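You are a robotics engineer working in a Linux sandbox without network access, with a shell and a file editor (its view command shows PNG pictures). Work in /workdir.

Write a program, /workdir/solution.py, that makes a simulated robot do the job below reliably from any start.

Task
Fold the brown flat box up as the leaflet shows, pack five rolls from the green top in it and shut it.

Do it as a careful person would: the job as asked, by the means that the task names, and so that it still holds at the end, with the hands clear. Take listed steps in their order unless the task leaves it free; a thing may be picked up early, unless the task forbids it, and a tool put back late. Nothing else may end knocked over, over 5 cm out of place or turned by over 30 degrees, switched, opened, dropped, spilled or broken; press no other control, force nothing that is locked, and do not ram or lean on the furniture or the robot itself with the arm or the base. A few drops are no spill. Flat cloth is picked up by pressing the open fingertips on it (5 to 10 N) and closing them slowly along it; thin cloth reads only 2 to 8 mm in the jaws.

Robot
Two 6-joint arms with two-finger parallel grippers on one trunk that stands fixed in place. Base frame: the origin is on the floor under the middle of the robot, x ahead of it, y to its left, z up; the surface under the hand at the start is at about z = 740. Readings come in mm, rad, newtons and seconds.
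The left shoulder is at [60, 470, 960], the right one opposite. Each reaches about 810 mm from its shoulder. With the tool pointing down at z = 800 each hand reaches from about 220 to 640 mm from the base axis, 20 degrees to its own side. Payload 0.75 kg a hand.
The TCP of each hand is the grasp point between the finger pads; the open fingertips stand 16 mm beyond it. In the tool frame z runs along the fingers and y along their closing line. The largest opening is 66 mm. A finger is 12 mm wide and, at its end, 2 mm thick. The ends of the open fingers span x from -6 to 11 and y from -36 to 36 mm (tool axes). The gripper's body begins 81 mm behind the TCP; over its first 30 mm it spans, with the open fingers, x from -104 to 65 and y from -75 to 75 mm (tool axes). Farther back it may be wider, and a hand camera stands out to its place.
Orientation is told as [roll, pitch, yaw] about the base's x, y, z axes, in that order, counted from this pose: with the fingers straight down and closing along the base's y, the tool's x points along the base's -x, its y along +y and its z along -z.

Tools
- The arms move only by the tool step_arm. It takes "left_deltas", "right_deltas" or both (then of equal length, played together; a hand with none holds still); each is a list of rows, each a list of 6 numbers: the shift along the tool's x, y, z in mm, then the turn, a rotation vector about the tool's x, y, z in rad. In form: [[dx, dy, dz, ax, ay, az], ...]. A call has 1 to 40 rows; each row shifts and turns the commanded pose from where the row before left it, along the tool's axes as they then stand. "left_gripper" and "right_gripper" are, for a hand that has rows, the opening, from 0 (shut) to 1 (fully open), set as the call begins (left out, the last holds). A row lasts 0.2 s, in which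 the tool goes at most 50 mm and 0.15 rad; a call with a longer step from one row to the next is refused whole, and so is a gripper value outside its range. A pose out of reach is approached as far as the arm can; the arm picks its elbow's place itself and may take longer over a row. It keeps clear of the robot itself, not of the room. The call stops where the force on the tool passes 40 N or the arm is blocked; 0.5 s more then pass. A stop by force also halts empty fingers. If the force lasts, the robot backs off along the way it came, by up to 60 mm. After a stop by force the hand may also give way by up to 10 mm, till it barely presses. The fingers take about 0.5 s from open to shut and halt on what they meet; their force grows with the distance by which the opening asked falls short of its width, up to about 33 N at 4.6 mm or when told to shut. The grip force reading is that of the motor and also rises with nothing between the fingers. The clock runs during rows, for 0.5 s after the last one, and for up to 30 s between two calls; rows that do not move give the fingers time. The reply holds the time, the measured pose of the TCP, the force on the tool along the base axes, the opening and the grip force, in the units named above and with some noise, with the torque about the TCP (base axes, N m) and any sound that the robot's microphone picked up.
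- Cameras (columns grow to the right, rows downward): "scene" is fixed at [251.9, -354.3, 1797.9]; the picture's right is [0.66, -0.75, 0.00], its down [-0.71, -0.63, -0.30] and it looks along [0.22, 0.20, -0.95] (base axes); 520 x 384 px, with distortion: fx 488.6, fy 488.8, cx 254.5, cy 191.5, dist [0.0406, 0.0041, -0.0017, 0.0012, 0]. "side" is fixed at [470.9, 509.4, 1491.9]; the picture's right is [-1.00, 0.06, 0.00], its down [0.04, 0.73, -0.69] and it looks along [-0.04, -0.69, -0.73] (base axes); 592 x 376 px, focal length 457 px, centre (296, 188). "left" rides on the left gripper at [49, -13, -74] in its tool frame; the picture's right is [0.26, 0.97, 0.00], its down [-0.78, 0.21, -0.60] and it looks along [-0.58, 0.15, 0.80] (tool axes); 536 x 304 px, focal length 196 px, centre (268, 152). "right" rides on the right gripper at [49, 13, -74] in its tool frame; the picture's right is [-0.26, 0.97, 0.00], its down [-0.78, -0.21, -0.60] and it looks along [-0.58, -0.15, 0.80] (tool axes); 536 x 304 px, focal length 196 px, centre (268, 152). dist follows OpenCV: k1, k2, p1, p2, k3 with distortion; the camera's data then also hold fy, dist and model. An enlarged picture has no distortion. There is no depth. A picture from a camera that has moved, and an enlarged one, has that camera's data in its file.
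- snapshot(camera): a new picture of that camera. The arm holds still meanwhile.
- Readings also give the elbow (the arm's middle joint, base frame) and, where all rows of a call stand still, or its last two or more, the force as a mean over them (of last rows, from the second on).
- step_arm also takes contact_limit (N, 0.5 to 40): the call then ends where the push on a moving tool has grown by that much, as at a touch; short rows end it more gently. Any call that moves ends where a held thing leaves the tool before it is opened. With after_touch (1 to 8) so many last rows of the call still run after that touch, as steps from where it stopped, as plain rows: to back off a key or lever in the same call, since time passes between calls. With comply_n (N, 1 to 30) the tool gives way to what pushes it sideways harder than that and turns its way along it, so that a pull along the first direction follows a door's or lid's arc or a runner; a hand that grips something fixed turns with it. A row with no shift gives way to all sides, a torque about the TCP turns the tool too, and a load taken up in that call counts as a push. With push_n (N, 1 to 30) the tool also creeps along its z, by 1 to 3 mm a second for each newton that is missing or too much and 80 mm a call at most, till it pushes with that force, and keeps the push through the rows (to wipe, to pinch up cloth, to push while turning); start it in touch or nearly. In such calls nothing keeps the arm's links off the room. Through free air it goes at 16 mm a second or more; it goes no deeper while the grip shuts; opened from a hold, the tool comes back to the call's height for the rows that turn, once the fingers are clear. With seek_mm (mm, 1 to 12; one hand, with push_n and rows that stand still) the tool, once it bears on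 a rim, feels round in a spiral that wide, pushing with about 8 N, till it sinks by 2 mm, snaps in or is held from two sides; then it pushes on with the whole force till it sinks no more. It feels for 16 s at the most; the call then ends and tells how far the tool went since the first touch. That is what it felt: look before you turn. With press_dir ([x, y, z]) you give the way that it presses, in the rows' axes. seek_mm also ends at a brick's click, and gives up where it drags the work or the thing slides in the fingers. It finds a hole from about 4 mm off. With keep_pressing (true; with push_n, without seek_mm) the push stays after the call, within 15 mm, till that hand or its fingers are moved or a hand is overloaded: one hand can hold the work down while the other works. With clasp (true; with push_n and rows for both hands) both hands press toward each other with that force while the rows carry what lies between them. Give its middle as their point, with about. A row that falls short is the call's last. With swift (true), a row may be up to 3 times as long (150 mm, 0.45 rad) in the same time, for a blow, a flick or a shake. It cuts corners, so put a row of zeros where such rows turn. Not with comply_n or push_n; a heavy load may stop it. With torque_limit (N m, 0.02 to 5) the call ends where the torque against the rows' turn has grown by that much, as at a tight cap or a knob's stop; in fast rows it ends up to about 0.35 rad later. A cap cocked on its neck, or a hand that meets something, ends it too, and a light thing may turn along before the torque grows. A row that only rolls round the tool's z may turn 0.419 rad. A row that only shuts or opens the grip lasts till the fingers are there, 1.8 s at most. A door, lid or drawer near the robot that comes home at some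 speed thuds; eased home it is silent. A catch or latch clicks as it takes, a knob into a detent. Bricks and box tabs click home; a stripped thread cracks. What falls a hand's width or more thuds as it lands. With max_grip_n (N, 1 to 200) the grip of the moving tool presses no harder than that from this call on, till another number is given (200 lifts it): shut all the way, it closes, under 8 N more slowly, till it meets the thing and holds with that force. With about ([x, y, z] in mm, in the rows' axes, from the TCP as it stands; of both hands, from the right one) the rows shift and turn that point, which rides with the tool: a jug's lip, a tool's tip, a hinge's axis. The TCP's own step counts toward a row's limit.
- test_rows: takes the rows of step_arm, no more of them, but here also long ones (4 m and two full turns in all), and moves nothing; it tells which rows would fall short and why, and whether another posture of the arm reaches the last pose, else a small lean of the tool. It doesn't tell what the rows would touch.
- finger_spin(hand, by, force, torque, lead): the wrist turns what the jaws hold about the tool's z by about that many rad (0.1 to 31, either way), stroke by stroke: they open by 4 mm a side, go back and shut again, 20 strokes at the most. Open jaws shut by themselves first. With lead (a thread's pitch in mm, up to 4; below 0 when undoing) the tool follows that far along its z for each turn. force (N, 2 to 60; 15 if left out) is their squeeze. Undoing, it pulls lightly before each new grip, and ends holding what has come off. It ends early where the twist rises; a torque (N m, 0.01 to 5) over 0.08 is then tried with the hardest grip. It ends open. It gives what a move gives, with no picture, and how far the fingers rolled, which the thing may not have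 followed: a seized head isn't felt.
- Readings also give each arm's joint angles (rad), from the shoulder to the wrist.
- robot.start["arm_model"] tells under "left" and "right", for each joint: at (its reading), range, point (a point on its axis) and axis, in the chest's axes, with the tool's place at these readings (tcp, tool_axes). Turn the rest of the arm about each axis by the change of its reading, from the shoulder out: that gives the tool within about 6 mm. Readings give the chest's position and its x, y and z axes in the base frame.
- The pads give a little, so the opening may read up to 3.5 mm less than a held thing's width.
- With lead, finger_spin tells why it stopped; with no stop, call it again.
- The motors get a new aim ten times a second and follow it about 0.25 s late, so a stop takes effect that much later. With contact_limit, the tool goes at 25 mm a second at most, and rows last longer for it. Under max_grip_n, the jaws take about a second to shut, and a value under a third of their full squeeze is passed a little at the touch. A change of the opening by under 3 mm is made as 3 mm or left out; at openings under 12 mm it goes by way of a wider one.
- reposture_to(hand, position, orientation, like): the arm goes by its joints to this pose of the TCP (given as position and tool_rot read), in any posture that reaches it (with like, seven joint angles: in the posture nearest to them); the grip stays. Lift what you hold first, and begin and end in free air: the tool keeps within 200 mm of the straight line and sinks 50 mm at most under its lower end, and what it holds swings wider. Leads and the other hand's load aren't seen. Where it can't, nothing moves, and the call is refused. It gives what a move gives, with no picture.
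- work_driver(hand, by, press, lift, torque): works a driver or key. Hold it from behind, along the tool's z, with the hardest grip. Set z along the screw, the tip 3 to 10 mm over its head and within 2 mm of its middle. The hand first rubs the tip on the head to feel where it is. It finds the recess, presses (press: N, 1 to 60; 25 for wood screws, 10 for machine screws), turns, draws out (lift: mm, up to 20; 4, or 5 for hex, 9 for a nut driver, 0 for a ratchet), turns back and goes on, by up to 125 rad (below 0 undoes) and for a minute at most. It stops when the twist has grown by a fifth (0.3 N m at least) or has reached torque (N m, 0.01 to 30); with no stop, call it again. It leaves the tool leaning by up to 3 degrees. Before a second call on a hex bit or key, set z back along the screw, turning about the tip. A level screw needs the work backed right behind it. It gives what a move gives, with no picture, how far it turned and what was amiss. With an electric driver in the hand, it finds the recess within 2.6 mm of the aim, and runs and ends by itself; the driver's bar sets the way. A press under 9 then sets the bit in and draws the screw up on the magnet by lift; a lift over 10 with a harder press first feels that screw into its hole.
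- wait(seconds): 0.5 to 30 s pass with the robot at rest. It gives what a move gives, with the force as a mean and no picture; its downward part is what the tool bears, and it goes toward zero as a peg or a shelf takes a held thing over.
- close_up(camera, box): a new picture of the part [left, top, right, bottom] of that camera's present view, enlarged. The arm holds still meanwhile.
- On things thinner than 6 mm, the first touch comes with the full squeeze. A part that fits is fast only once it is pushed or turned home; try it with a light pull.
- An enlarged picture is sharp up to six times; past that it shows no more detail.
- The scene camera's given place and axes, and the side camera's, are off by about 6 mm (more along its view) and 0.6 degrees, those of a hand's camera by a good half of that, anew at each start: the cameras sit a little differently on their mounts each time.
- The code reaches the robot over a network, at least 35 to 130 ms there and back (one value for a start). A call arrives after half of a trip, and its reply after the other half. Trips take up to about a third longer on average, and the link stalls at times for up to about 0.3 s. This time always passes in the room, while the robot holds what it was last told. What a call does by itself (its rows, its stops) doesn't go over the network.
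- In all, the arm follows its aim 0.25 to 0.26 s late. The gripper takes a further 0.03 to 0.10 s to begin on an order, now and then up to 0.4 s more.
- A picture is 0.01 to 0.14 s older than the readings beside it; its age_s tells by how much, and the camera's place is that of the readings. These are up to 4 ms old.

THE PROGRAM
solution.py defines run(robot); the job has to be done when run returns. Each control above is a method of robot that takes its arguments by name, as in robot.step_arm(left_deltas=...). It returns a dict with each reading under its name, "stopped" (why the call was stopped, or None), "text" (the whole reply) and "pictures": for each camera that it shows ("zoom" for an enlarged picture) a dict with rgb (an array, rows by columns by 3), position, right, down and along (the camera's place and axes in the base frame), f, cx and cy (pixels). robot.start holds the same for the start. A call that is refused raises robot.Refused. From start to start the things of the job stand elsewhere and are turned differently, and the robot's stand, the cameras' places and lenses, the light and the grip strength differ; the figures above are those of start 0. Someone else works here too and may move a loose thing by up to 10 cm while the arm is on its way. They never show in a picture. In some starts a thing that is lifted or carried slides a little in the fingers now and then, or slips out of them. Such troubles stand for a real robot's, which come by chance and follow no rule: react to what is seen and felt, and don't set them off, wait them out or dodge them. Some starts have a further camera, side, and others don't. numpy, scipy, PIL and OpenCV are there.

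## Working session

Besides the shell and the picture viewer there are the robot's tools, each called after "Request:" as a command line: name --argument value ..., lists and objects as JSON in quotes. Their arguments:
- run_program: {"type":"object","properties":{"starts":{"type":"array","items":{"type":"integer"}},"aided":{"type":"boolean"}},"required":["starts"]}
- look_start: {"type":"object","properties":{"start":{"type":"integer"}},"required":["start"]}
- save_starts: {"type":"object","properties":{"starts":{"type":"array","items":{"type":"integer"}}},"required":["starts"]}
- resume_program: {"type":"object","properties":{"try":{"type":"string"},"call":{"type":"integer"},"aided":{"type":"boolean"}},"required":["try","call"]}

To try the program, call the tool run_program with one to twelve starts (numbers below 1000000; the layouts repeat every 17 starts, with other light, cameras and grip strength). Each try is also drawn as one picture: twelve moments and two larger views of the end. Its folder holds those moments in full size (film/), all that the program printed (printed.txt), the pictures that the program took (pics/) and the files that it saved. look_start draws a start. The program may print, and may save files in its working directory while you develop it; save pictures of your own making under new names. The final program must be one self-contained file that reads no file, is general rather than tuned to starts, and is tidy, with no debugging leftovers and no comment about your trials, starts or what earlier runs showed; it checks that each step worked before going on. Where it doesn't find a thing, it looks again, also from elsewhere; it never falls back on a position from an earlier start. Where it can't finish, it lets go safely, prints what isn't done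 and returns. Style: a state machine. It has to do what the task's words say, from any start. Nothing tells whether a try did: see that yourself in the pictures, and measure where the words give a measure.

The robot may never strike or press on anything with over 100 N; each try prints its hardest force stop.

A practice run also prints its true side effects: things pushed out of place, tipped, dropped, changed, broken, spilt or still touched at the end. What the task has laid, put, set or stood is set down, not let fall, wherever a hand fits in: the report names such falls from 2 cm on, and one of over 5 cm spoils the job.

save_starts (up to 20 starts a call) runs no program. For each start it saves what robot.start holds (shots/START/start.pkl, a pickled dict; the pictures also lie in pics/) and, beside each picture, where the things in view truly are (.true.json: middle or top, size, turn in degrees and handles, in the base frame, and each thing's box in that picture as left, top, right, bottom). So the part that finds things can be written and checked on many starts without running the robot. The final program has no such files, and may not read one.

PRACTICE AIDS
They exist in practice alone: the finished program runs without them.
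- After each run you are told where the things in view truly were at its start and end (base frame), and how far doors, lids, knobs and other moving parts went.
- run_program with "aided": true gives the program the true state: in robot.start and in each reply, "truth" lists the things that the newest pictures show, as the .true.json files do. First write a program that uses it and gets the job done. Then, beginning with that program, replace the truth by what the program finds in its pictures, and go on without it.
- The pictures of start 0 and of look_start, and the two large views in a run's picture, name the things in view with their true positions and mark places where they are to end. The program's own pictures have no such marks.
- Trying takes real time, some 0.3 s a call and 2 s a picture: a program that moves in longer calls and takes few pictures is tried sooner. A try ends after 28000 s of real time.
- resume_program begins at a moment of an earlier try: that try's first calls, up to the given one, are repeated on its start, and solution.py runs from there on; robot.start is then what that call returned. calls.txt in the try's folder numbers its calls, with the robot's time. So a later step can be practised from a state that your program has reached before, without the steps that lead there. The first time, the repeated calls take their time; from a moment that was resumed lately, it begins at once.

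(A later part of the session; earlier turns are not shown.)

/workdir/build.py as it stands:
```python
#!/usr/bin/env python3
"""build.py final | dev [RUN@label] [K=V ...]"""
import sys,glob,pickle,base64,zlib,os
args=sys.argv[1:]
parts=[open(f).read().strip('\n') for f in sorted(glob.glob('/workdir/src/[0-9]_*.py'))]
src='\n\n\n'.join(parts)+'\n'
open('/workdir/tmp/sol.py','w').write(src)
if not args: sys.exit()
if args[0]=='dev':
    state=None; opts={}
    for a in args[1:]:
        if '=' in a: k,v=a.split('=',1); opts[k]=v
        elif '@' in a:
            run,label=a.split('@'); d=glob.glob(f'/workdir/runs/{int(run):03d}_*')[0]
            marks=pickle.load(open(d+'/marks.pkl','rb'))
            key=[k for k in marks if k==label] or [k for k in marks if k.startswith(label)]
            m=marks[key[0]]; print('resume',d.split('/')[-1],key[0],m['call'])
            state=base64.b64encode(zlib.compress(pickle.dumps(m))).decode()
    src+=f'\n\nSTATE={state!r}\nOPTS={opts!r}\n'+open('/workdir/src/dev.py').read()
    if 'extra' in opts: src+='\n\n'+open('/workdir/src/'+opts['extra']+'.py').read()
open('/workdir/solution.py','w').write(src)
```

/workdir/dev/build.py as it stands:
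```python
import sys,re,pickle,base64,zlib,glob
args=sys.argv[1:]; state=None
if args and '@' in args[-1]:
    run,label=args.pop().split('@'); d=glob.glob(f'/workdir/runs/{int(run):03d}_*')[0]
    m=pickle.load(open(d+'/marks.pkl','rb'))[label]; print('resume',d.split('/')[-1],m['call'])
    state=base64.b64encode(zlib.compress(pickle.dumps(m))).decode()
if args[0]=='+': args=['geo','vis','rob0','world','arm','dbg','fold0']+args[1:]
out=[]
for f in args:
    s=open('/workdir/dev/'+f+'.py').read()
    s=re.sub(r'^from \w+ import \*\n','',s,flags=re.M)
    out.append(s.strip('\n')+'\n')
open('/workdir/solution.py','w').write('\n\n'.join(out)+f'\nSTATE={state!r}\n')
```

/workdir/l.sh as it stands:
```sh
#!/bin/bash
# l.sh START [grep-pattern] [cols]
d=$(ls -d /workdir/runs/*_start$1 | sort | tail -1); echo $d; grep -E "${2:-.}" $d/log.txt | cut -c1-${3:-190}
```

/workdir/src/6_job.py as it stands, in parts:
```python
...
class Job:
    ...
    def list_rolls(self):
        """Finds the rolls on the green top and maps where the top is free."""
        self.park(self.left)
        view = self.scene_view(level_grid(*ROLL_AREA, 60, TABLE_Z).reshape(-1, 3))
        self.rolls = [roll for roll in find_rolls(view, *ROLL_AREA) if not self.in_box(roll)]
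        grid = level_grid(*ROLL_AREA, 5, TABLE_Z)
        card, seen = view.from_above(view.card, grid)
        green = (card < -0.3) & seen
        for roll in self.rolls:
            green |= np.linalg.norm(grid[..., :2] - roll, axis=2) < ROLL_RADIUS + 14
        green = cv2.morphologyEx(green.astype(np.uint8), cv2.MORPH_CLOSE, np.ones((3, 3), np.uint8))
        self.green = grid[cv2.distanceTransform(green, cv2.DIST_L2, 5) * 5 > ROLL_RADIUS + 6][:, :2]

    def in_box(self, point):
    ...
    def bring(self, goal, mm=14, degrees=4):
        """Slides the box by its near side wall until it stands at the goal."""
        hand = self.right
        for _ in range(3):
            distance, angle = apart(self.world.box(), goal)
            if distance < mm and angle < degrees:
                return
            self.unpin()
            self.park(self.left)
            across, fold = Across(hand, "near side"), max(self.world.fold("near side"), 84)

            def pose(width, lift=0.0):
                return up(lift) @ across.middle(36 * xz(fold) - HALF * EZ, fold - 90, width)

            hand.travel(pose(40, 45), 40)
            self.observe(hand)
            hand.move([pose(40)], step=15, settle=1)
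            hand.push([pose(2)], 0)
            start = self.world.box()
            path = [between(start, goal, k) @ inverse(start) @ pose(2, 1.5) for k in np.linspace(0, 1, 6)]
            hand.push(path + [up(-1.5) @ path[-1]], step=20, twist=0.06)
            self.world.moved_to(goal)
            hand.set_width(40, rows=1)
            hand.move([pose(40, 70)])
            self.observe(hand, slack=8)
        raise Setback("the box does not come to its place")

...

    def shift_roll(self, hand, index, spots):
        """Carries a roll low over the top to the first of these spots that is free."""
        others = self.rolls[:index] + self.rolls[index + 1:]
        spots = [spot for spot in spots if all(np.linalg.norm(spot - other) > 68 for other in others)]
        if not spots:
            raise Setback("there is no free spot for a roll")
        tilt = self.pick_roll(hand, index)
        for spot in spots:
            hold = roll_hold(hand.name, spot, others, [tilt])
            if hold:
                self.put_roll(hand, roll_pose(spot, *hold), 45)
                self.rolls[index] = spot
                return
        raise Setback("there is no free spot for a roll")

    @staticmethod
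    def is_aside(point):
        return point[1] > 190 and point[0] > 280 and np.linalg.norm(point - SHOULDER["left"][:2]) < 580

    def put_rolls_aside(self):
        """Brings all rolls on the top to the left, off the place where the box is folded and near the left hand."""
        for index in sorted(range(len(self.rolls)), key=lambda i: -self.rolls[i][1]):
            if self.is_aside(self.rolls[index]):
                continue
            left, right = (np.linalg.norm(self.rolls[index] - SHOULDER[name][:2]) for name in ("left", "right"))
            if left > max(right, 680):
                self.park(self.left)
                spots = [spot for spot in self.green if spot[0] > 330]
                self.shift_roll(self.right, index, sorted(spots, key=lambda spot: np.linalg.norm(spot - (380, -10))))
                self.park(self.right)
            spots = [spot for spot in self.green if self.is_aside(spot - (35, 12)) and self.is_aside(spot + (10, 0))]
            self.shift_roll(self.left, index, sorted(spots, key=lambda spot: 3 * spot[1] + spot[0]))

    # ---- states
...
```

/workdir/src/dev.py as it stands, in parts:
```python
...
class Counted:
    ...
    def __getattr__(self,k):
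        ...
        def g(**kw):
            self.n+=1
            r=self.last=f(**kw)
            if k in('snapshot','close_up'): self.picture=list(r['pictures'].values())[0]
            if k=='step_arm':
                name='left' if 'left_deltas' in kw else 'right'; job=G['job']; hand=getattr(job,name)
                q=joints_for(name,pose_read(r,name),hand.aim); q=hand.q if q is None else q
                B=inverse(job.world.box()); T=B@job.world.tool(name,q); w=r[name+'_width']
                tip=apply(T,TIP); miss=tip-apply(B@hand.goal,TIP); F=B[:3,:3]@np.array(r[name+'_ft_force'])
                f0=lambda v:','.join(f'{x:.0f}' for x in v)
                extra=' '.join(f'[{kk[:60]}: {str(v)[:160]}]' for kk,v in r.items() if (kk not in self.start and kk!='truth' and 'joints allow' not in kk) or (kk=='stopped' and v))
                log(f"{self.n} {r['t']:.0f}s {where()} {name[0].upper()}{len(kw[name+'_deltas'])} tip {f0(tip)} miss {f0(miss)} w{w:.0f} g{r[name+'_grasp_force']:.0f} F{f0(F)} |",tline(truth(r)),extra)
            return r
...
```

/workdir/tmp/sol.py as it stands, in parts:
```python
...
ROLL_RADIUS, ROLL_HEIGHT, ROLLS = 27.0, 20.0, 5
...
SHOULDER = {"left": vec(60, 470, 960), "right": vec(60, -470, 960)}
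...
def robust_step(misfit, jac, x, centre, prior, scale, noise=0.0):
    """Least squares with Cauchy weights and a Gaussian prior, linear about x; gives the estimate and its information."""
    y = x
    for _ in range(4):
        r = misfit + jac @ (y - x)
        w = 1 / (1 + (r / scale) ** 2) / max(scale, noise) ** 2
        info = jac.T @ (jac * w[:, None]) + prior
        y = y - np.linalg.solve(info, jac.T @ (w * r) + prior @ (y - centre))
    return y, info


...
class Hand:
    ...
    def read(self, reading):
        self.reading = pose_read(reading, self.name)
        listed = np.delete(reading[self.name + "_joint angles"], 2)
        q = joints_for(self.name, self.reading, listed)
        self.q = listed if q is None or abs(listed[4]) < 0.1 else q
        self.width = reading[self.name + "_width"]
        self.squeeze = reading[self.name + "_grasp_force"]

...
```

```bash
cd /workdir/src; python3 - <<'E'
s=open('6_job.py').read()
s=s.replace('''        self.green = grid[cv2.distanceTransform(green, cv2.DIST_L2, 5) * 5 > ROLL_RADIUS + 6][:, :2]
''','''        margin = 5 * cv2.distanceTransform(green, cv2.DIST_L2, 5)
        self.green = [grid[margin > least][:, :2] for least in (ROLL_RADIUS + 8, ROLL_RADIUS - 5)]
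''')
s=s.replace('''        spots = [spot for spot in spots if all(np.linalg.norm(spot - other) > 68 for other in others)]
''','''        spots = [spot for area in self.green for spot in sorted(filter(allowed, area), key=cost)
                 if all(np.linalg.norm(spot - other) > 63 for other in others)]
''')
s=s.replace('''    def shift_roll(self, hand, index, spots):
        """Carries a roll low over the top to the first of these spots that is free."""''','''    def shift_roll(self, hand, index, allowed, cost):
        """Carries a roll low over the top to the best of the allowed spots that is free."""''')
s=s.replace('''                spots = [spot for spot in self.green if spot[0] > 330]
                self.shift_roll(self.right, index, sorted(spots, key=lambda spot: np.linalg.norm(spot - (380, -10))))
''','''                self.shift_roll(self.right, index, lambda spot: spot[0] > 330,
                                lambda spot: np.linalg.norm(spot - (380, -10)))
''')
s=s.replace('''            spots = [spot for spot in self.green if self.is_aside(spot - (35, 12)) and self.is_aside(spot + (10, 0))]
            self.shift_roll(self.left, index, sorted(spots, key=lambda spot: 3 * spot[1] + spot[0]))
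''','''            self.shift_roll(self.left, index, lambda spot: self.is_aside(spot, 12), lambda spot: 5 * spot[1] + spot[0])
''')
s=s.replace('''    def is_aside(point):
        return point[1] > 190 and point[0] > 280 and np.linalg.norm(point - SHOULDER["left"][:2]) < 580
''','''    def is_aside(point, margin=0):
        return (point - margin > (270, 190)).all() and np.linalg.norm(point - SHOULDER["left"][:2]) + margin < 582
''')
s=s.replace('''        for _ in range(3):
            hold = roll_hold''','''        for _ in range(4):
            hold = roll_hold''')
open('6_job.py','w').write(s)
s=open('dev.py').read()
s=s.replace("and 'joints allow' not in kk)","and 'joints allow' not in kk and 'mean force' not in kk)")
open('dev.py','w').write(s)
E
cd ..; ./build.py dev truth=1 setbacks=0 stop=back_ears
```

```text
(no output)
```

Request:
run_program --starts '[2,5]' --aided true

```text
start 2: the program ran to its end; ended at 143 s after 101 calls; force stops 1, the hardest at 40 N; side effects: band box is still touched; picture: runs/063_start2/film.png
truly, at the start (base frame, mm): brown flat box middle [435.0, -249.0, 741.0], turned 179.0 degrees; roll middle [347.0, 76.0, 750.0], turned -33.0 degrees; brown flat box inside top [435.0, -250.0, 743.0], turned 179.0 degrees; roll middle [310.0, -24.0, 750.0], turned -65.0 degrees; roll middle [440.0, -20.0, 750.0], turned 10.0 degrees; roll middle [447.0, 82.0, 750.0], turned 29.0 degrees; roll middle [556.0, 22.0, 750.0], turned 82.0 degrees; brown flat box right side middle [302.0, -246.0, 741.0], turned to 0.0 degrees (shut 90.0, open 0.0); brown flat box front wall middle [437.0, -140.0, 741.0], turned to -0.0 degrees (shut 90.0, open 0.0); brown flat box back wall middle [433.0, -357.0, 741.0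], turned to -0.0 degrees (shut 90.0, open 0.0); brown flat box right front ear middle [304.0, -139.0, 741.0], turned to -0.0 degrees (shut 90.0, open 0.0); brown flat box wall top middle [438.0, -111.0, 741.0], turned to -0.0 degrees (shut 90.0, open 0.0); brown flat box right back ear middle [300.0, -354.0, 741.0], turned to 0.0 degrees (shut 90.0, open 0.0); brown flat box inner wall middle [438.0, -81.0, 741.0], turned to -0.0 degrees (shut 90.0, open 0.0); brown flat box left side middle [568.0, -251.0, 741.0], turned to 0.0 degrees (shut 90.0, open 0.0); brown flat box left front ear middle [570.0, -144.0, 741.0], turned to -0.0 degrees (shut 90.0, open 0.0)
truly, at the end (base frame, mm): brown flat box middle [439.0, -245.0, 744.0], turned -180.0 degrees; roll middle [290.0, 207.0, 750.0], turned 25.0 degrees; brown flat box inside top [439.0, -246.0, 746.0], turned -180.0 degrees; roll middle [356.0, 207.0, 750.0], turned -20.0 degrees; roll middle [417.0, 209.0, 750.0], turned 89.0 degrees; roll middle [486.0, 209.0, 750.0], turned 30.0 degrees; roll middle [549.0, 206.0, 750.0], turned -29.0 degrees; brown flat box right side middle [308.0, -246.0, 753.0], turned to 23.2 degrees (shut 90.0, open 0.0); brown flat box right front ear middle [308.0, -138.0, 752.0], turned to -0.0 degrees (shut 90.0, open 0.0); brown flat box right back ear middle [309.0, -353.0, 754.0], turned to 0.1 degrees (shut 90.0, open 0.0); brown flat box front wall middle [439.0, -136.0, 743.0], turned to 0.6 degrees (shut 90.0, open 0.0); brown flat box back wall middle [440.0, -353.0, 745.0], turned to -1.1 degrees (shut 90.0, open 0.0); brown flat box wall top middle [438.0, -107.0, 743.0], turned to -0.0 degrees (shut 90.0, open 0.0); brown flat box inner wall middle [438.0, -77.0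, 743.0], turned to -0.0 degrees (shut 90.0, open 0.0); brown flat box right lid wing middle [319.0, -460.0, 742.0], turned to 0.0 degrees (shut 90.0, open 0.0); brown flat box lid middle [441.0, -456.0, 744.0], turned to -0.3 degrees (shut 90.0, open 0.0)
truly, parts that move: brown flat box right side turns from 90 (shut) to 0 (open) degrees: 0 at the start, 0 to 53.8 on the way, 23.2 at the end; brown flat box front wall turns from 90 (shut) to 0 (open) degrees: -0 at the start, -0 to 0.6 on the way, 0.6 at the end; brown flat box back wall turns from 90 (shut) to 0 (open) degrees: -0 at the start, -1.1 to 0.1 on the way, -1.1 at the end; brown flat box right front ear turns from 90 (shut) to 0 (open) degrees: -0 at the start, -0 to -0 on the way, -0 at the end; brown flat box wall top turns from 90 (shut) to 0 (open) degrees: -0 at the start, -0 to -0 on the way, -0 at the end; brown flat box right back ear turns from 90 (shut) to 0 (open) degrees: 0 at the start, 0 to 0.1 on the way, 0.1 at the end; brown flat box inner wall turns from 90 (shut) to 0 (open) degrees: -0 at the start, -0 to -0 on the way, -0 at the end; brown flat box left side turns from 90 (shut) to 0 (open) degrees: 0 at the start, 0 to 0 on the way, 0 at the end

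start 5: the program ran to its end; ended at 202 s after 126 calls; force stops 1, the hardest at 41 N; side effects: none; picture: runs/063_start5/film.png
truly, at the start (base frame, mm): brown flat box middle [481.0, -305.0, 741.0], turned -163.0 degrees; roll middle [437.0, -16.0, 750.0], turned 14.0 degrees; brown flat box inside top [481.0, -306.0, 743.0], turned -163.0 degrees; roll middle [361.0, -34.0, 750.0], turned -86.0 degrees; roll middle [390.0, 119.0, 750.0], turned -11.0 degrees; roll middle [506.0, 76.0, 750.0], turned 55.0 degrees; roll middle [592.0, -81.0, 750.0], turned 110.0 degrees; brown flat box right side middle [353.0, -344.0, 741.0], turned to 0.0 degrees (shut 90.0, open 0.0); brown flat box right front ear middle [322.0, -241.0, 741.0], turned to -0.0 degrees (shut 90.0, open 0.0); brown flat box front wall middle [449.0, -201.0, 741.0], turned to -0.0 degrees (shut 90.0, open 0.0); brown flat box wall top middle [440.0, -172.0, 741.0], turned to -0.0 degrees (shut 90.0, open 0.0); brown flat box inner wall middle [431.0, -144.0, 741.0], turned to -0.0 degrees (shut 90.0, open 0.0); brown flat box right back ear middle [385.0, -446.0, 741.0], turned to 0.0 degrees (shut 90.0, open 0.0); brown flat box back wall middle [512.0, -408.0, 741.0], turned to -0.0 degrees (shut 90.0, open 0.0); brown flat box left side middle [608.0, -265.0, 741.0], turned to 0.0 degrees (shut 90.0, open 0.0); brown flat box left front ear middle [576.0, -163.0, 741.0], turned to -0.0 degrees (shut 90.0, open 0.0)
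truly, at the end (base frame, mm): brown flat box middle [505.0, -298.0, 741.0], turned -164.0 degrees; roll middle [285.0, 206.0, 750.0], turned -14.0 degrees; brown flat box inside top [506.0, -300.0, 743.0], turned -164.0 degrees; roll middle [349.0, 206.0, 750.0], turned 54.0 degrees; roll middle [417.0, 206.0, 750.0], turned 29.0 degrees; roll middle [482.0, 207.0, 750.0], turned -59.0 degrees; roll middle [546.0, 207.0, 750.0], turned 156.0 degrees; brown flat box right side middle [382.0, -333.0, 757.0], turned to 36.4 degrees (shut 90.0, open 0.0); brown flat box right front ear middle [353.0, -229.0, 757.0], turned to -0.0 degrees (shut 90.0, open 0.0); brown flat box right back ear middle [411.0, -436.0, 757.0], turned to 0.0 degrees (shut 90.0, open 0.0); brown flat box front wall middle [476.0, -194.0, 742.0], turned to 0.3 degrees (shut 90.0, open 0.0); brown flat box back wall middle [534.0, -402.0, 742.0], turned to 0.0 degrees (shut 90.0, open 0.0); brown flat box wall top middle [468.0, -165.0, 742.0], turned to -0.0 degrees (shut 90.0, open 0.0); brown flat box inner wall middle [460.0, -137.0, 742.0], turned to -0.0 degrees (shut 90.0, open 0.0); brown flat box right lid wing middle [445.0, -538.0, 742.0], turned to 0.1 degrees (shut 90.0, open 0.0); brown flat box left side middle [633.0, -262.0, 742.0], turned to 0.3 degrees (shut 90.0, open 0.0)
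truly, parts that move: brown flat box right side turns from 90 (shut) to 0 (open) degrees: 0 at the start, 0 to 75.8 on the way, 36.4 at the end; brown flat box right front ear turns from 90 (shut) to 0 (open) degrees: -0 at the start, -0 to -0 on the way, -0 at the end; brown flat box front wall turns from 90 (shut) to 0 (open) degrees: -0 at the start, -0 to 0.3 on the way, 0.3 at the end; brown flat box wall top turns from 90 (shut) to 0 (open) degrees: -0 at the start, -0 to -0 on the way, -0 at the end; brown flat box inner wall turns from 90 (shut) to 0 (open) degrees: -0 at the start, -0 to -0 on the way, -0 at the end; brown flat box right back ear turns from 90 (shut) to 0 (open) degrees: 0 at the start, 0 to 0.1 on the way, 0 at the end; brown flat box back wall turns from 90 (shut) to 0 (open) degrees: -0 at the start, -0 to 0.1 on the way, 0 at the end; brown flat box left side turns from 90 (shut) to 0 (open) degrees: 0 at the start, 0 to 0.3 on the way, 0.3 at the end
```

```bash
cd /workdir; ./l.sh 2 . 150| sed -n '/MARK near_side/,$p' | head -150; ./l.sh 5 'SEE|MARK|SETB|END|truth' | tail -n +9
```

```text
=== MARK near_side.85 real 50
86 121s fold_flap:1244 R14 tip -85,-44,81 miss -1,1,-0 w66 g0 F1,1,4 |  box 435 -249 -1 
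87 SEE right fold_flap:1244 ok clash 0.08 0.2s box 428 -251 -1.3 err [-6.9 -2.3 -0.3] NS=-0/0
88 122s fold_flap:1248 R5 tip -130,-1,30 miss 2,-1,1 w66 g0 F3,2,4 |  box 435 -249 -1 
89 SEE right fold_flap:1249 ok clash 0.02 0.1s box 428 -251 -1.4 err [-7.4 -2.  -0.4] 
90 123s land:929 R1 tip -129,0,30 miss 3,0,0 w66 g0 F-6,-8,2 |  box 435 -249 -1 
91 124s land:929 R1 tip -131,1,30 miss 1,1,0 w66 g0 F6,6,-5 |  box 435 -249 -1 
92 125s land:930 R2 tip -132,2,6 miss -0,2,1 w66 g0 F2,3,4 |  box 435 -249 -1 
93 126s land:930 R1 tip -132,1,4 miss -1,1,-1 w66 g0 F2,2,5 |  box 435 -249 -1 
94 127s land:930 R1 tip -134,-0,4 miss -2,-0,-1 w66 g0 F5,7,-8 |  box 435 -249 -1 
95 128s land:931 R4 tip -133,-0,1 miss -1,-0,2 w66 g0 F2,4,26 |  box 435 -249 -1 
96 134s fold:942 R1 tip -131,-0,2 miss 1,-0,2 w59 g9 F3,-0,20 |  box 434 -249 -1 
97 137s fold:967 R12 tip -129,-1,11 miss -3,-1,2 w58 g10 F-15,-10,24 | NS=20 box 434 -248 -1 
98 140s fold:967 R9 tip -122,-0,18 miss -1,-0,2 w57 g9 F-17,-7,25 | NS=37 box 437 -246 0 
99 142s fold:967 R6 tip -114,0,23 miss 0,0,2 w55 g8 F-19,-5,30 | NS=54 box 439 -245 0 
100 143s fold:973 R9 tip -115,1,26 miss 13,1,-43 w59 g0 F2,2,-2 | back=-1 NS=23 box 439 -245 0 UP 744 1 [stopped: stopped in row 2 (right hand): the f
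!!! SETBACK near_side stopped in row 2 (right hand): the force on the tool passed its limit at 40 N (the readings are from after the stop); the comman
SHOT end back=-1 NS=23 box 439 -245 0 UP 744 1 [[290.0, 207.0, 750.0, 0.0], [356.0, 207.0, 750.0, 0.0], [417.0, 209.0, 750.0, 0.0], [486.0, 209.0, 750
END real 64 offsets [-0.6 -0.1  0.2  3.   1.   3.7] [-0.2 -0.1  0.4 -0.8  2.  -0.7]
16 SEE left calibrate:1136 ok clash 0.01 0.2s box 478 -306 17.0 err [-2.5 -0.9 -0. ] 
=== MARK clear.16 real 15
=== MARK near_side.98 real 63
100 SEE right fold_flap:1244 ok clash 0.05 0.2s box 477 -305 16.9 err [-3.6  0.3 -0.1] NS=-0/0
102 SEE right fold_flap:1249 ok clash 0.09 0.2s box 477 -304 16.9 err [-4.4  0.6 -0.1] 
115 SEE right fold_flap:1244 ok clash 0.07 0.2s box 486 -301 16.7 err [-3.2  0.6 -0.3] NS=18/24
    truth used ['near side'] True
117 SEE right fold_flap:1249 ok clash 0.02 0.1s box 485 -302 16.7 err [-3.7 -0.1 -0.3] 
!!! SETBACK near_side stopped in row 2 (right hand): the force on the tool passed its limit at 41 N (the readings are from after the stop); the commanded pose is now the measured one send:78
END real 91 offsets [-0.1  0.  -0.1  1.2 -0.  -0.5] [ 0.4 -0.   0.3 -1.3  0.4 -1.7]
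```

```bash
cd /workdir; ls; wc -l src/*; cat build.py; cat l.sh
```

```text
build.py
dev
l.sh
last.sh
p.sh
pics
runs
shots
solution.py
src
start0
tmp
  252 src/1_geometry.py
  289 src/2_vision.py
  104 src/3_world.py
  220 src/4_rig.py
  181 src/5_moves.py
  631 src/6_job.py
  108 src/dev.py
 1785 total
#!/usr/bin/env python3
"""build.py final | dev [RUN@label] [K=V ...]"""
import sys,glob,pickle,base64,zlib,os
args=sys.argv[1:]
parts=[open(f).read().strip('\n') for f in sorted(glob.glob('/workdir/src/[0-9]_*.py'))]
src='\n\n\n'.join(parts)+'\n'
open('/workdir/tmp/sol.py','w').write(src)
if not args: sys.exit()
if args[0]=='dev':
    state=None; opts={}
    for a in args[1:]:
        if '=' in a: k,v=a.split('=',1); opts[k]=v
        elif '@' in a:
            run,label=a.split('@'); d=glob.glob(f'/workdir/runs/{int(run):03d}_*')[0]
            marks=pickle.load(open(d+'/marks.pkl','rb'))
            key=[k for k in marks if k==label] or [k for k in marks if k.startswith(label)]
            m=marks[key[0]]; print('resume',d.split('/')[-1],key[0],m['call'])
            state=base64.b64encode(zlib.compress(pickle.dumps(m))).decode()
    src+=f'\n\nSTATE={state!r}\nOPTS={opts!r}\n'+open('/workdir/src/dev.py').read()
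    if 'extra' in opts: src+='\n\n'+open('/workdir/src/'+opts['extra']+'.py').read()
open('/workdir/solution.py','w').write(src)
#!/bin/bash
# l.sh START [grep-pattern] [cols]
d=$(ls -d /workdir/runs/*_start$1 | sort | tail -1); echo $d; grep -E "${2:-.}" $d/log.txt | cut -c1-${3:-190}
```

```bash
cd /workdir; cat src/1_geometry.py src/2_vision.py
```

```text
"""Folds a flat mailer box, packs five rolls into it and shuts it.

The box's frame has its origin under the middle of the base panel. Its x runs to the "far" side wall and its y to the
front wall. Folds are in degrees from flat, lengths in mm.
"""
import math
import re

import cv2
import numpy as np
from scipy.spatial.transform import Rotation


class Setback(Exception):
    """A step did not go as it should."""


# ---------------------------------------------------------------------------------------------------------- frames

DOWN = np.diag([-1.0, 1.0, -1.0])
EX, EY, EZ = np.eye(3)
TABLE_Z = 740.0


def vec(*xs):
    return np.array(xs, float)


def unit(v):
    return np.asarray(v, float) / np.linalg.norm(v)


def sin(degrees):
    return math.sin(math.radians(degrees))


def cos(degrees):
    return math.cos(math.radians(degrees))


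def xz(degrees):
    return vec(cos(degrees), 0, sin(degrees))


def bearing(v):
    return math.degrees(math.atan2(v[1], v[0]))


def turn(rotvec):
    return cv2.Rodrigues(np.asarray(rotvec, float))[0]


def turn_deg(axis, degrees):
    return turn(unit(axis) * math.radians(degrees))


def rotvec_of(rot):
    return Rotation.from_matrix(rot).as_rotvec()


def frame(rot=None, pos=None):
    t = np.eye(4)
    if rot is not None:
        t[:3, :3] = rot
    if pos is not None:
        t[:3, 3] = pos
    return t


def inverse(t):
    return frame(t[:3, :3].T, -t[:3, :3].T @ t[:3, 3])


def apply(t, points):
    return np.asarray(points, float) @ t[:3, :3].T + t[:3, 3]


def about(point, rot):
    point = np.asarray(point, float)
    return frame(rot, point - rot @ point)


def shift(*xyz):
    return frame(pos=vec(*xyz))


def nudge(x):
    return frame(turn(x[3:6]), x[:3])


def on_table(x, y, yaw=0.0):
    return frame(turn(EZ * yaw), vec(x, y, TABLE_Z))


def between(a, b, t):
    return frame(a[:3, :3] @ turn(t * rotvec_of(a[:3, :3].T @ b[:3, :3])), a[:3, 3] + t * (b[:3, 3] - a[:3, 3]))


def apart(a, b):
    """Distance and angle between two poses."""
    d = inverse(a) @ b
    return np.linalg.norm(d[:3, 3]), math.degrees(np.linalg.norm(rotvec_of(d[:3, :3])))


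def spaced(poses, step, twist):
    """The path through the poses, without the first, in steps of at most so many mm and rad."""
    out = []
    for a, b in zip(poses, poses[1:]):
        mm, degrees = apart(a, b)
        n = max(1, math.ceil(max(mm / step, math.radians(degrees) / twist) - 1e-6))
        out += [between(a, b, (i + 1) / n) for i in range(n)]
    return out


# ------------------------------------------------------------------------------------------------------------- box

CARD = 2.7
WALL, RIM, LID = 52.9, 7.0, 153.8
FLAP_LENGTH = {"near side": 53.2, "far side": 53.2, "near wing": 44.7, "far wing": 44.7, "tuck": 45.1}
ROLL_RADIUS, ROLL_HEIGHT, ROLLS = 27.0, 20.0, 5


def mirrored(half):
    return half + [(-x, y) for x, y in reversed(half)]


def make_panels():
    """For each panel of the flat blank: its parent, a point of its crease, the crease's axis and its outline."""
    panels = {
        "base": (None, (0, 0), (1, 0), mirrored([(106.5, -81.6), (106.5, 81.6)])),
        "front": ("base", (0, 81.6), (1, 0), mirrored([(108.0, 81.6), (108.0, 134.5)])),
        "rim": ("front", (0, 134.5), (1, 0), mirrored([(103.8, 134.5), (103.8, 141.5)])),
        "inner": ("rim", (0, 141.5), (1, 0), mirrored([(103.6, 141.5), (100.9, 192.0)])),
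        "back": ("base", (0, -81.6), (-1, 0), mirrored([(106.6, -134.4), (106.6, -81.6)])),
        "lid": ("back", (0, -134.4), (-1, 0), mirrored([(102.6, -288.4), (102.6, -134.4)])),
        "tuck": ("lid", (0, -288.2), (-1, 0), mirrored([(85.8, -333.3), (97.6, -288.2)])),
    }
    wall = [(106.5, -79.0), (159.7, -79.0), (159.7, 79.0), (106.5, 79.0)]
    ear = [(109.7, 78.2), (157.7, 78.2), (157.7, 118.2), (147.7, 137.9), (109.7, 137.9)]
    wing = [(102.2, -280.9), (146.9, -264.1), (146.9, -190.6), (138.1, -173.0), (129.2, -159.5), (120.2, -149.6),
            (111.3, -143.5), (102.2, -141.3)]
    for s, side in ((1, "far"), (-1, "near")):
        panels[side + " side"] = ("base", (s * 106.5, 0), (0, -s), [(s * x, y) for x, y in wall][::s])
        for e, end in ((1, "front"), (-1, "back")):
            outline = [(s * x, e * y) for x, y in ear][::s * e]
            panels[f"{side} {end} ear"] = (side + " side", (0, e * 78.2), (e, 0), outline)
        panels[side + " wing"] = ("lid", (s * 102.2, 0), (0, -s), [(s * x, y) for x, y in wing][::s])
    return panels


PANELS = make_panels()
HINGES = [name for name in PANELS if name != "base"]
CORNERS = {name: np.array([(x, y, z) for z in (-CARD / 2, CARD / 2) for x, y in panel[3]])
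           for name, panel in PANELS.items()}


def panel_frames(folds):
    frames = {"base": shift(0, 0, CARD / 2)}
    for name in HINGES:
        parent, point, axis, _ = PANELS[name]
        frames[name] = frames[parent] @ about(vec(*point, 0), turn(vec(*axis, 0) * math.radians(folds.get(name, 0))))
    return frames


def carried_by(hinges):
    """The panels that move with these hinges."""
    moving = set(hinges)
    for name in HINGES:
        if PANELS[name][0] in moving:
            moving.add(name)
    return moving


def crease_frame(name, along=0.0):
    """A frame on a crease of the flat blank: x points out over the flap, z up."""
    _, point, axis, _ = PANELS[name]
    a = vec(*axis, 0)
    return frame(np.column_stack([np.cross(EZ, a), -a, EZ]), vec(*point, CARD / 2) + np.abs(a) * along)


# ------------------------------------------------------------------------------------------------------------- arm

UPPER, FORE, HAND, CROOK = 305.9, 300.0, 199.7, 0.1974
SHOULDER = {"left": vec(60, 470, 960), "right": vec(60, -470, 960)}
OPEN = 66.0
TIP = vec(2.6, 0, 16.0)


def arm_frames(hand, q):
    """Frames of the six links; the last is the TCP."""
    s = 1.0 if hand == "right" else -1.0
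    t1 = frame(turn(EZ * s * q[0]), SHOULDER[hand])
    t2 = t1 @ frame(turn(EY * q[1]))
    t3 = t2 @ shift(UPPER * math.sin(CROOK), 0, UPPER * math.cos(CROOK)) @ frame(turn(EY * q[2]))
    t4 = t3 @ shift(0, 0, FORE) @ frame(turn(EZ * s * q[3]))
    t5 = t4 @ frame(turn(EY * q[4]))
    t6 = t5 @ frame(turn(EZ * s * q[5])) @ shift(0, 0, HAND)
    return t1, t2, t3, t4, t5, t6


def wrist_from_shoulder(hand, tool):
    return tool[:3, 3] - HAND * tool[:3, 2] - SHOULDER[hand]


def joints_for(hand, tool, near=None):
    """Joint angles for a pose of the TCP, or None where it is out of reach."""
    s = 1.0 if hand == "right" else -1.0
    w = wrist_from_shoulder(hand, tool)
    d = np.linalg.norm(w)
    if not 60 < d < UPPER + FORE - 0.5:
        return None
    azimuth = math.atan2(w[1], w[0])
    lean = math.atan2(math.hypot(w[0], w[1]), w[2]) - math.acos((UPPER ** 2 + d * d - FORE ** 2) / (2 * UPPER * d))
    bend = math.pi - math.acos((UPPER ** 2 + FORE ** 2 - d * d) / (2 * UPPER * FORE))
    r = (turn(EZ * azimuth) @ turn(EY * (lean + bend))).T @ tool[:3, :3]
    pitch = math.acos(np.clip(r[2, 2], -1, 1))
    options = []
    for k in (1, -1):
        roll = math.atan2(k * r[1, 2], k * r[0, 2])
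        spin = math.atan2(k * r[2, 1], -k * r[2, 0])
        options.append(vec(s * azimuth, lean - CROOK, bend + CROOK, s * roll, k * pitch, s * spin))
    if near is None:
        return options[0]
    return min(options, key=lambda q: np.abs(q - near)[3:].sum())


def jacobian(hand, q):
    """Shift and turn of the TCP for each radian of each joint."""
    s = 1.0 if hand == "right" else -1.0
    links = arm_frames(hand, q)
    columns = []
    for link, axis in zip(links, (s * EZ, EY, EY, s * EZ, EY, s * EZ)):
        a = link[:3, :3] @ axis
        columns.append(np.concatenate([np.cross(a, links[-1][:3, 3] - link[:3, 3]), a]))
    return np.array(columns).T


def pointing(tip, toward=0.0, tilt=0.0, spin=0.0):
    """The tool with the middle of its fingertips at a point, tilted toward a bearing and spun round its own axis."""
    rot = turn_deg(EZ, toward) @ turn_deg(-EY, tilt) @ turn_deg(EZ, spin) @ DOWN
    return frame(rot, np.asarray(tip, float) - rot @ TIP)


def within_reach(hand, tool, reach=585.0):
    """The pose, tilted about its fingertips as far as the arm needs to get there."""
    tip = apply(tool, TIP)
    axis = np.cross(tip - SHOULDER[hand], EZ)
    for tilt in range(0, 46):
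        tilted = about(tip, turn_deg(axis, tilt)) @ tool
        if np.linalg.norm(wrist_from_shoulder(hand, tilted)) < reach:
            return tilted
    return None
# -------------------------------------------------------------------------------------------------------- pictures

def ramp(values, low, high):
    return np.clip((values - low) / (high - low), 0, 1)


class View:
    """One picture with its camera. Its layer `card` is 1 on brown card, -1 on the green top and 0 elsewhere."""

    def __init__(self, name, picture):
        self.name = name
        right, down = unit(picture["right"]), np.asarray(picture["down"], float)
        down = unit(down - right * (down @ right))
        self.given = frame(np.column_stack([right, down, np.cross(right, down)]), picture["position"])
        self.pose, self.joints = self.given, None
        self.f = vec(picture["f"], picture.get("fy", picture["f"]))
        self.centre = vec(picture["cx"], picture["cy"]) - 0.5
        self.dist = np.asarray(picture.get("dist", np.zeros(5)), float)
        self.size = picture["rgb"].shape[1::-1]
        smooth = cv2.GaussianBlur(picture["rgb"].astype(np.float32), (0, 0), 0.8) + 4.0
        self.light = np.ascontiguousarray(smooth[..., 1])
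        self.white = np.log(np.minimum(smooth[..., 0], smooth[..., 2]))
        self.red = np.log(smooth[..., 0] / self.light)
        self.blue = np.log(smooth[..., 2] / self.light)
        brown = ramp(self.red, 0.03, 0.09) * ramp(-self.blue, 0.11, 0.18)
        self.card = (brown - ramp(-self.red, 0.08, 0.15)) * ramp(self.light, 14, 26)

    def pixels(self, points):
        """Pixel places of points given in the camera's frame."""
        xy = points[..., :2] / np.maximum(points[..., 2:], 1.0)
        if self.dist.any():
            k1, k2, p1, p2, k3 = self.dist[:5]
            r2 = np.minimum((xy ** 2).sum(-1), 1.0)
            x, y = xy[..., 0], xy[..., 1]
            g = 1 + r2 * (k1 + r2 * (k2 + r2 * k3))
            xy = np.stack([x * g + 2 * p1 * x * y + p2 * (r2 + 2 * x * x),
                           y * g + p1 * (r2 + 2 * y * y) + 2 * p2 * x * y], -1)
        return xy * self.f + self.centre

    def project(self, points):
        return self.pixels(apply(inverse(self.pose), points))

    def inside(self, pixels, margin=1.0):
        return ((pixels > margin) & (pixels < vec(*self.size) - 1 - margin)).all(-1)

    @staticmethod
    def sample(layer, pixels):
        p = np.clip(pixels, -9, 9999).astype(np.float32)
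        rows = p.reshape(len(p), -1, 2)
        values = cv2.remap(layer, rows[..., 0], rows[..., 1], cv2.INTER_LINEAR, borderMode=cv2.BORDER_REPLICATE)
        return values.reshape(p.shape[:-1])

    def from_above(self, layer, grid):
        """A layer's values at a grid of points, and which of them are in the picture."""
        at = self.project(grid)
        return self.sample(layer, at), self.inside(at)


def level_grid(low, high, cell, z):
    x, y = np.meshgrid(np.arange(low[0], high[0], cell), np.arange(low[1], high[1], cell), indexing="ij")
    return np.dstack([x, y, np.full(x.shape, z)])


def make_edges(spacing=4.0):
    """Points along each panel's edges, with the edge's direction; the inner wall's tabs are left out."""
    edges = {}
    for name, (_, _, _, outline) in PANELS.items():
        corners = np.array(outline, float)
        points, ways = [], []
        for a, b in zip(corners, np.roll(corners, -1, 0)):
            count = int(np.linalg.norm(b - a) / spacing)
            for i in range(count):
                p = a + (b - a) * (i + 0.5) / count
                if not (name == "inner" and p[1] > 190 and 38 < abs(p[0]) < 78):
                    points.append([*p, 0.0])
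                    ways.append([*unit(b - a), 0.0])
        edges[name] = np.array(points), np.array(ways)
    return edges


EDGES = make_edges()


def clipped(polygon, nearest=8.0):
    """The part of a polygon that lies before the camera."""
    if polygon[:, 2].min() >= nearest:
        return polygon
    out = []
    for a, b in zip(polygon, np.roll(polygon, -1, 0)):
        if a[2] >= nearest:
            out.append(a)
        if (a[2] >= nearest) != (b[2] >= nearest):
            out.append(a + (b - a) * (nearest - a[2]) / (b[2] - a[2]))
    return np.array(out).reshape(-1, 3)


def fill_hull(mask, pixels):
    cv2.fillConvexPoly(mask, cv2.convexHull((np.clip(pixels, -8000, 8000) * 8).astype(np.int32)), 1, shift=3)


def box_mask(view, box_in_camera, frames, panels=PANELS):
    mask = np.zeros(view.size[::-1], np.uint8)
    for name in panels:
        faces = np.split(apply(box_in_camera @ frames[name], CORNERS[name]), 2)
        corners = np.vstack([clipped(face) for face in faces])
        if len(corners) >= 3:
            fill_hull(mask, view.pixels(corners))
    return mask


def edges_in_view(view, name, panel_in_camera):
    """A panel's edge points in the picture: on the panel, their pixels, normals there, and pixels for a mm."""
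    points, ways = EDGES[name]
    placed = apply(panel_in_camera, points)
    at = view.pixels(placed)
    keep = (placed[:, 2] > 25) & view.inside(at, 3)
    along = (view.pixels(apply(panel_in_camera, points + ways)) - at)[keep]
    normals = along[:, ::-1] * (1, -1) / np.maximum(np.linalg.norm(along, axis=1), 1e-6)[:, None]
    return points[keep], at[keep], normals, view.f[0] / placed[keep, 2]


def card_edge(view, at, normal, half):
    """How far along the normal, within `half` pixels, brown card gives way to the green top; None where it doesn't."""
    steps = np.linspace(-half, half, 49)
    line = (at + np.outer(steps, normal))[None]
    red, blue, seen = view.sample(view.red, line)[0], view.sample(view.blue, line)[0], view.inside(line[0], 0)
    g = 2 * int(np.clip(round(62 / half), 1, 14))
    drop = red[:-g] - red[g:]
    good = (drop > 0.27) & (red[:-g] > 0.06) & (red[g:] < -0.1) & (blue[:-g] < -0.17) & seen[:-g] & seen[g:]
    if not good.any():
        return None
    j = int(np.argmax(np.where(good, drop - 0.15 * np.abs(steps[:-g] + steps[g:]) / (2 * half), -9)))
    part = np.clip((red[j:j + g + 1] - red[j + g]) / drop[j], 0, 1)
    return steps[j] + (part.sum() - 0.5) * half / 24


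class Outline:
    """The points where the card is seen to end against the green top, near the model's outline."""

    def __init__(self, view, box_in_camera, frames, reach, panels):
        self.view, self.groups = view, []
        mask = box_mask(view, box_in_camera, frames)
        for name in panels:
            placed = box_in_camera @ frames[name]
            points, middle, normals, scales = edges_in_view(view, name, placed)
            found = []
            for normal in (normals, -normals) if len(points) else ():
                rise = ((view.pixels(apply(placed, points + EZ)) - middle) * normal).sum(1)
                edge = points + np.outer(np.sign(rise), EZ) * CARD / 2
                at = view.pixels(apply(placed, edge))
                beyond = at[:, None] + normal[:, None] * (1.5 + np.outer(scales, [0.5, 2.0, 4.0]))[..., None]
                for i in np.flatnonzero(view.sample(mask, beyond).max(1) == 0):
                    offset = card_edge(view, at[i], normal[i], max(reach * scales[i], 2.0) + 3.0)
                    if offset is not None:
                        found.append((edge[i], at[i] + normal[i] * offset, normal[i] / max(scales[i], 1.5)))
            if found:
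                self.groups.append((name, *(np.array(column) for column in zip(*found))))
        self.count = sum(len(group[1]) for group in self.groups)

    def misfit(self, box_in_camera, frames):
        return np.concatenate([((self.view.pixels(apply(box_in_camera @ frames[name], points)) - at) * normals).sum(1)
                               for name, points, at, normals in self.groups])


def outline_clash(view, box_in_camera, frames):
    """The share of the model's outline at which the picture shows green within it or card outside it."""
    mask = box_mask(view, box_in_camera, frames)
    agree = clash = 0
    for name in PANELS:
        _, at, normals, scales = edges_in_view(view, name, box_in_camera @ frames[name])
        if len(at):
            step = normals * (2 + 4 * scales)[:, None]
            probes = np.stack([at + step, at - step], 1)
            within = view.sample(mask, probes) > 0
            seen = view.sample(view.card, probes) * np.where(within, 1, -1)
            seen = seen[(within[:, 0] != within[:, 1]) & view.inside(probes).all(1)]
            agree += (seen > 0.5).all(1).sum()
            clash += (seen < -0.5).any(1).sum()
    return (clash + 2) / (agree + clash + 2)


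def best_folds(view, box_in_camera, folds, options):
    """Of these options for some folds, the one whose panels best cover the card in the picture."""
    moving = carried_by(options[0])
    free = 1 - box_mask(view, box_in_camera, panel_frames(folds), set(PANELS) - moving)
    evidence = ((view.card - 0.3 * (np.abs(view.card) < 0.2) * (view.light > 90)) * free).astype(np.float32)
    scores = [cv2.mean(evidence * box_mask(view, box_in_camera, panel_frames({**folds, **option}), moving))[0]
              for option in options]
    return options[int(np.argmax(scores))]


def find_box(view, folds, near, yaws):
    """Place and yaw at which the box's shape best fits the card that a fixed camera sees, and how well."""
    cell, half = 4.0, 96
    grid = level_grid((-60, -900), (960, 560), cell, TABLE_Z)
    card, seen = view.from_above(view.card, grid)
    card = (card * seen).astype(np.float32)
    frames, eye = panel_frames(folds), view.pose[:3, 3]
    best = (-np.inf, None)
    for yaw in yaws:
        shape = np.zeros((2 * half + 1, 2 * half + 1), np.uint8)
        for name in PANELS:
            rays = apply(on_table(*near, yaw) @ frames[name], CORNERS[name]) - eye
            shadow = (eye + rays * (TABLE_Z - eye[2]) / rays[:, 2:])[:, :2]
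            fill_hull(shape, ((shadow - near) / cell + half)[:, ::-1])
        around = cv2.dilate(shape, np.ones((13, 13), np.uint8)) - shape
        score = cv2.filter2D(card, -1, (shape / shape.sum() - around / around.sum()).astype(np.float32) / 2,
                             borderType=cv2.BORDER_CONSTANT)
        i, j = np.unravel_index(np.argmax(score), score.shape)
        best = max(best, (score[i, j], (*grid[i, j, :2], yaw)), key=lambda entry: entry[0])
    return vec(*best[1]), best[0]


def find_rolls(view, low, high, floor=TABLE_Z, cell=1.5):
    """Middles of the white rolls that lie flat between two corners, the clearest first."""
    grid = level_grid(np.subtract(low, 40), np.add(high, 40), cell, floor + ROLL_HEIGHT)
    white, seen = view.from_above(view.white, grid)
    card, _ = view.from_above(view.card, grid)
    offsets = level_grid((-39, -39), (39.1, 39.1), cell, 0)
    radius, angle = np.hypot(offsets[..., 0], offsets[..., 1]), np.arctan2(offsets[..., 1], offsets[..., 0])

    def mean(layer, inner, outer, part=True):
        area = ((radius >= inner) & (radius < outer) & part).astype(np.float32)
        return cv2.filter2D(layer.astype(np.float32), -1, area / area.sum(), borderType=cv2.BORDER_CONSTANT)

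    ring = np.sort([mean(white, 16, 26, np.cos(angle - k * math.pi / 4) > 0.92) for k in range(8)], 0)[1]
    contrast = np.minimum(ring - mean(white, 0, 10), ring - mean(white, 29, 37))
    valid = (mean(seen, 0, 37) > 0.99) & (mean(np.abs(card), 29, 39) > 0.3)
    sharp = np.where(valid & (contrast > 0.3), mean(white, 21, 27) - mean(white, 27.5, 33), 0)
    rolls = []
    while sharp.max() > 0.15:
        middle = grid[np.unravel_index(np.argmax(sharp), sharp.shape)]
        distance = np.linalg.norm(grid - middle, axis=2)
        weights = np.where(distance < 5, np.maximum(sharp - 0.85 * sharp.max(), 0), 0)
        rolls.append(np.tensordot(weights, grid[..., :2], 2) / weights.sum())
        sharp[distance < 45] = 0
    return rolls


def fingertip_outline(side, width):
    """Points on the outline of one fingertip as its hand camera sees it, with the outline's direction (tool frame)."""
    a, b, c = (vec(x, side * (width / 2 + y), TIP[2]) for x, y in ((-2.1, 0), (7.2, 0), (7.2, 3.1)))
    from_a, from_c = vec(-0.35, side * 0.1, -1), vec(0.22, side * 0.39, -1)
    backs = np.arange(3, 30, 2.5)
    points = [a + (b - a) * t for t in (0.25, 0.4, 0.6, 0.75)]
    points += [a + from_a * t for t in backs] + [c + from_c * t for t in backs]
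    return np.array(points), np.array([EX] * 4 + [-from_a] * len(backs) + [from_c] * len(backs))


def robust_step(misfit, jac, x, centre, prior, scale, noise=0.0):
    """Least squares with Cauchy weights and a Gaussian prior, linear about x; gives the estimate and its information."""
    y = x
    for _ in range(4):
        r = misfit + jac @ (y - x)
        w = 1 / (1 + (r / scale) ** 2) / max(scale, noise) ** 2
        info = jac.T @ (jac * w[:, None]) + prior
        y = y - np.linalg.solve(info, jac.T @ (w * r) + prior @ (y - centre))
    return y, info


def fit_mount(view, mount, width):
    """The hand camera's true place on the tool, from where it sees the open fingertips; None if it doesn't see them."""
    x, sigma = np.zeros(6), vec(2.5, 2.5, 4, 0.005, 0.005, 0.005)
    for reach in (14, 8, 4, 2, 2):
        into, found = inverse(mount @ nudge(x)), []
        steps = np.arange(-reach - 3, reach + 3.01, 0.25)
        for side in (1, -1):
            points, ways = fingertip_outline(side, width)
            at = view.pixels(apply(into, points))
            along = view.pixels(apply(into, points + ways)) - at
            normals = side * along[:, ::-1] * (1, -1) / np.linalg.norm(along, axis=1)[:, None]
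            lines = view.sample(view.light, at[:, None] + normals[:, None] * steps[:, None])
            for point, pixel, normal, line in zip(points, at, normals, lines):
                dark, bright = line[:-20], line[20:]
                score = np.where((dark < 0.55 * bright) & (dark < 70), (bright - dark) / (dark + 20), 0)
                j = int(np.argmax(score))
                if score[j] > 0.6:
                    part = np.clip((bright[j] - line[j:j + 21]) / (bright[j] - dark[j]), 0, 1)
                    found.append((point, pixel + normal * (steps[j] + (part.sum() - 0.5) * 0.25), normal))
        if len(found) < 30:
            return None
        points, pixels, normals = (np.array(column) for column in zip(*found))

        def misfit(y):
            return ((view.pixels(apply(inverse(mount @ nudge(y)), points)) - pixels) * normals).sum(1)

        jac = np.column_stack([(misfit(x + e) - misfit(x)) / e.sum() for e in np.diag(sigma * 1e-3)])
        x, _ = robust_step(misfit(x), jac, x, np.zeros(6), np.diag(sigma ** -2), reach / 5)
    return mount @ nudge(x) if (np.abs(misfit(x)) < 0.5).sum() >= 36 else None
```

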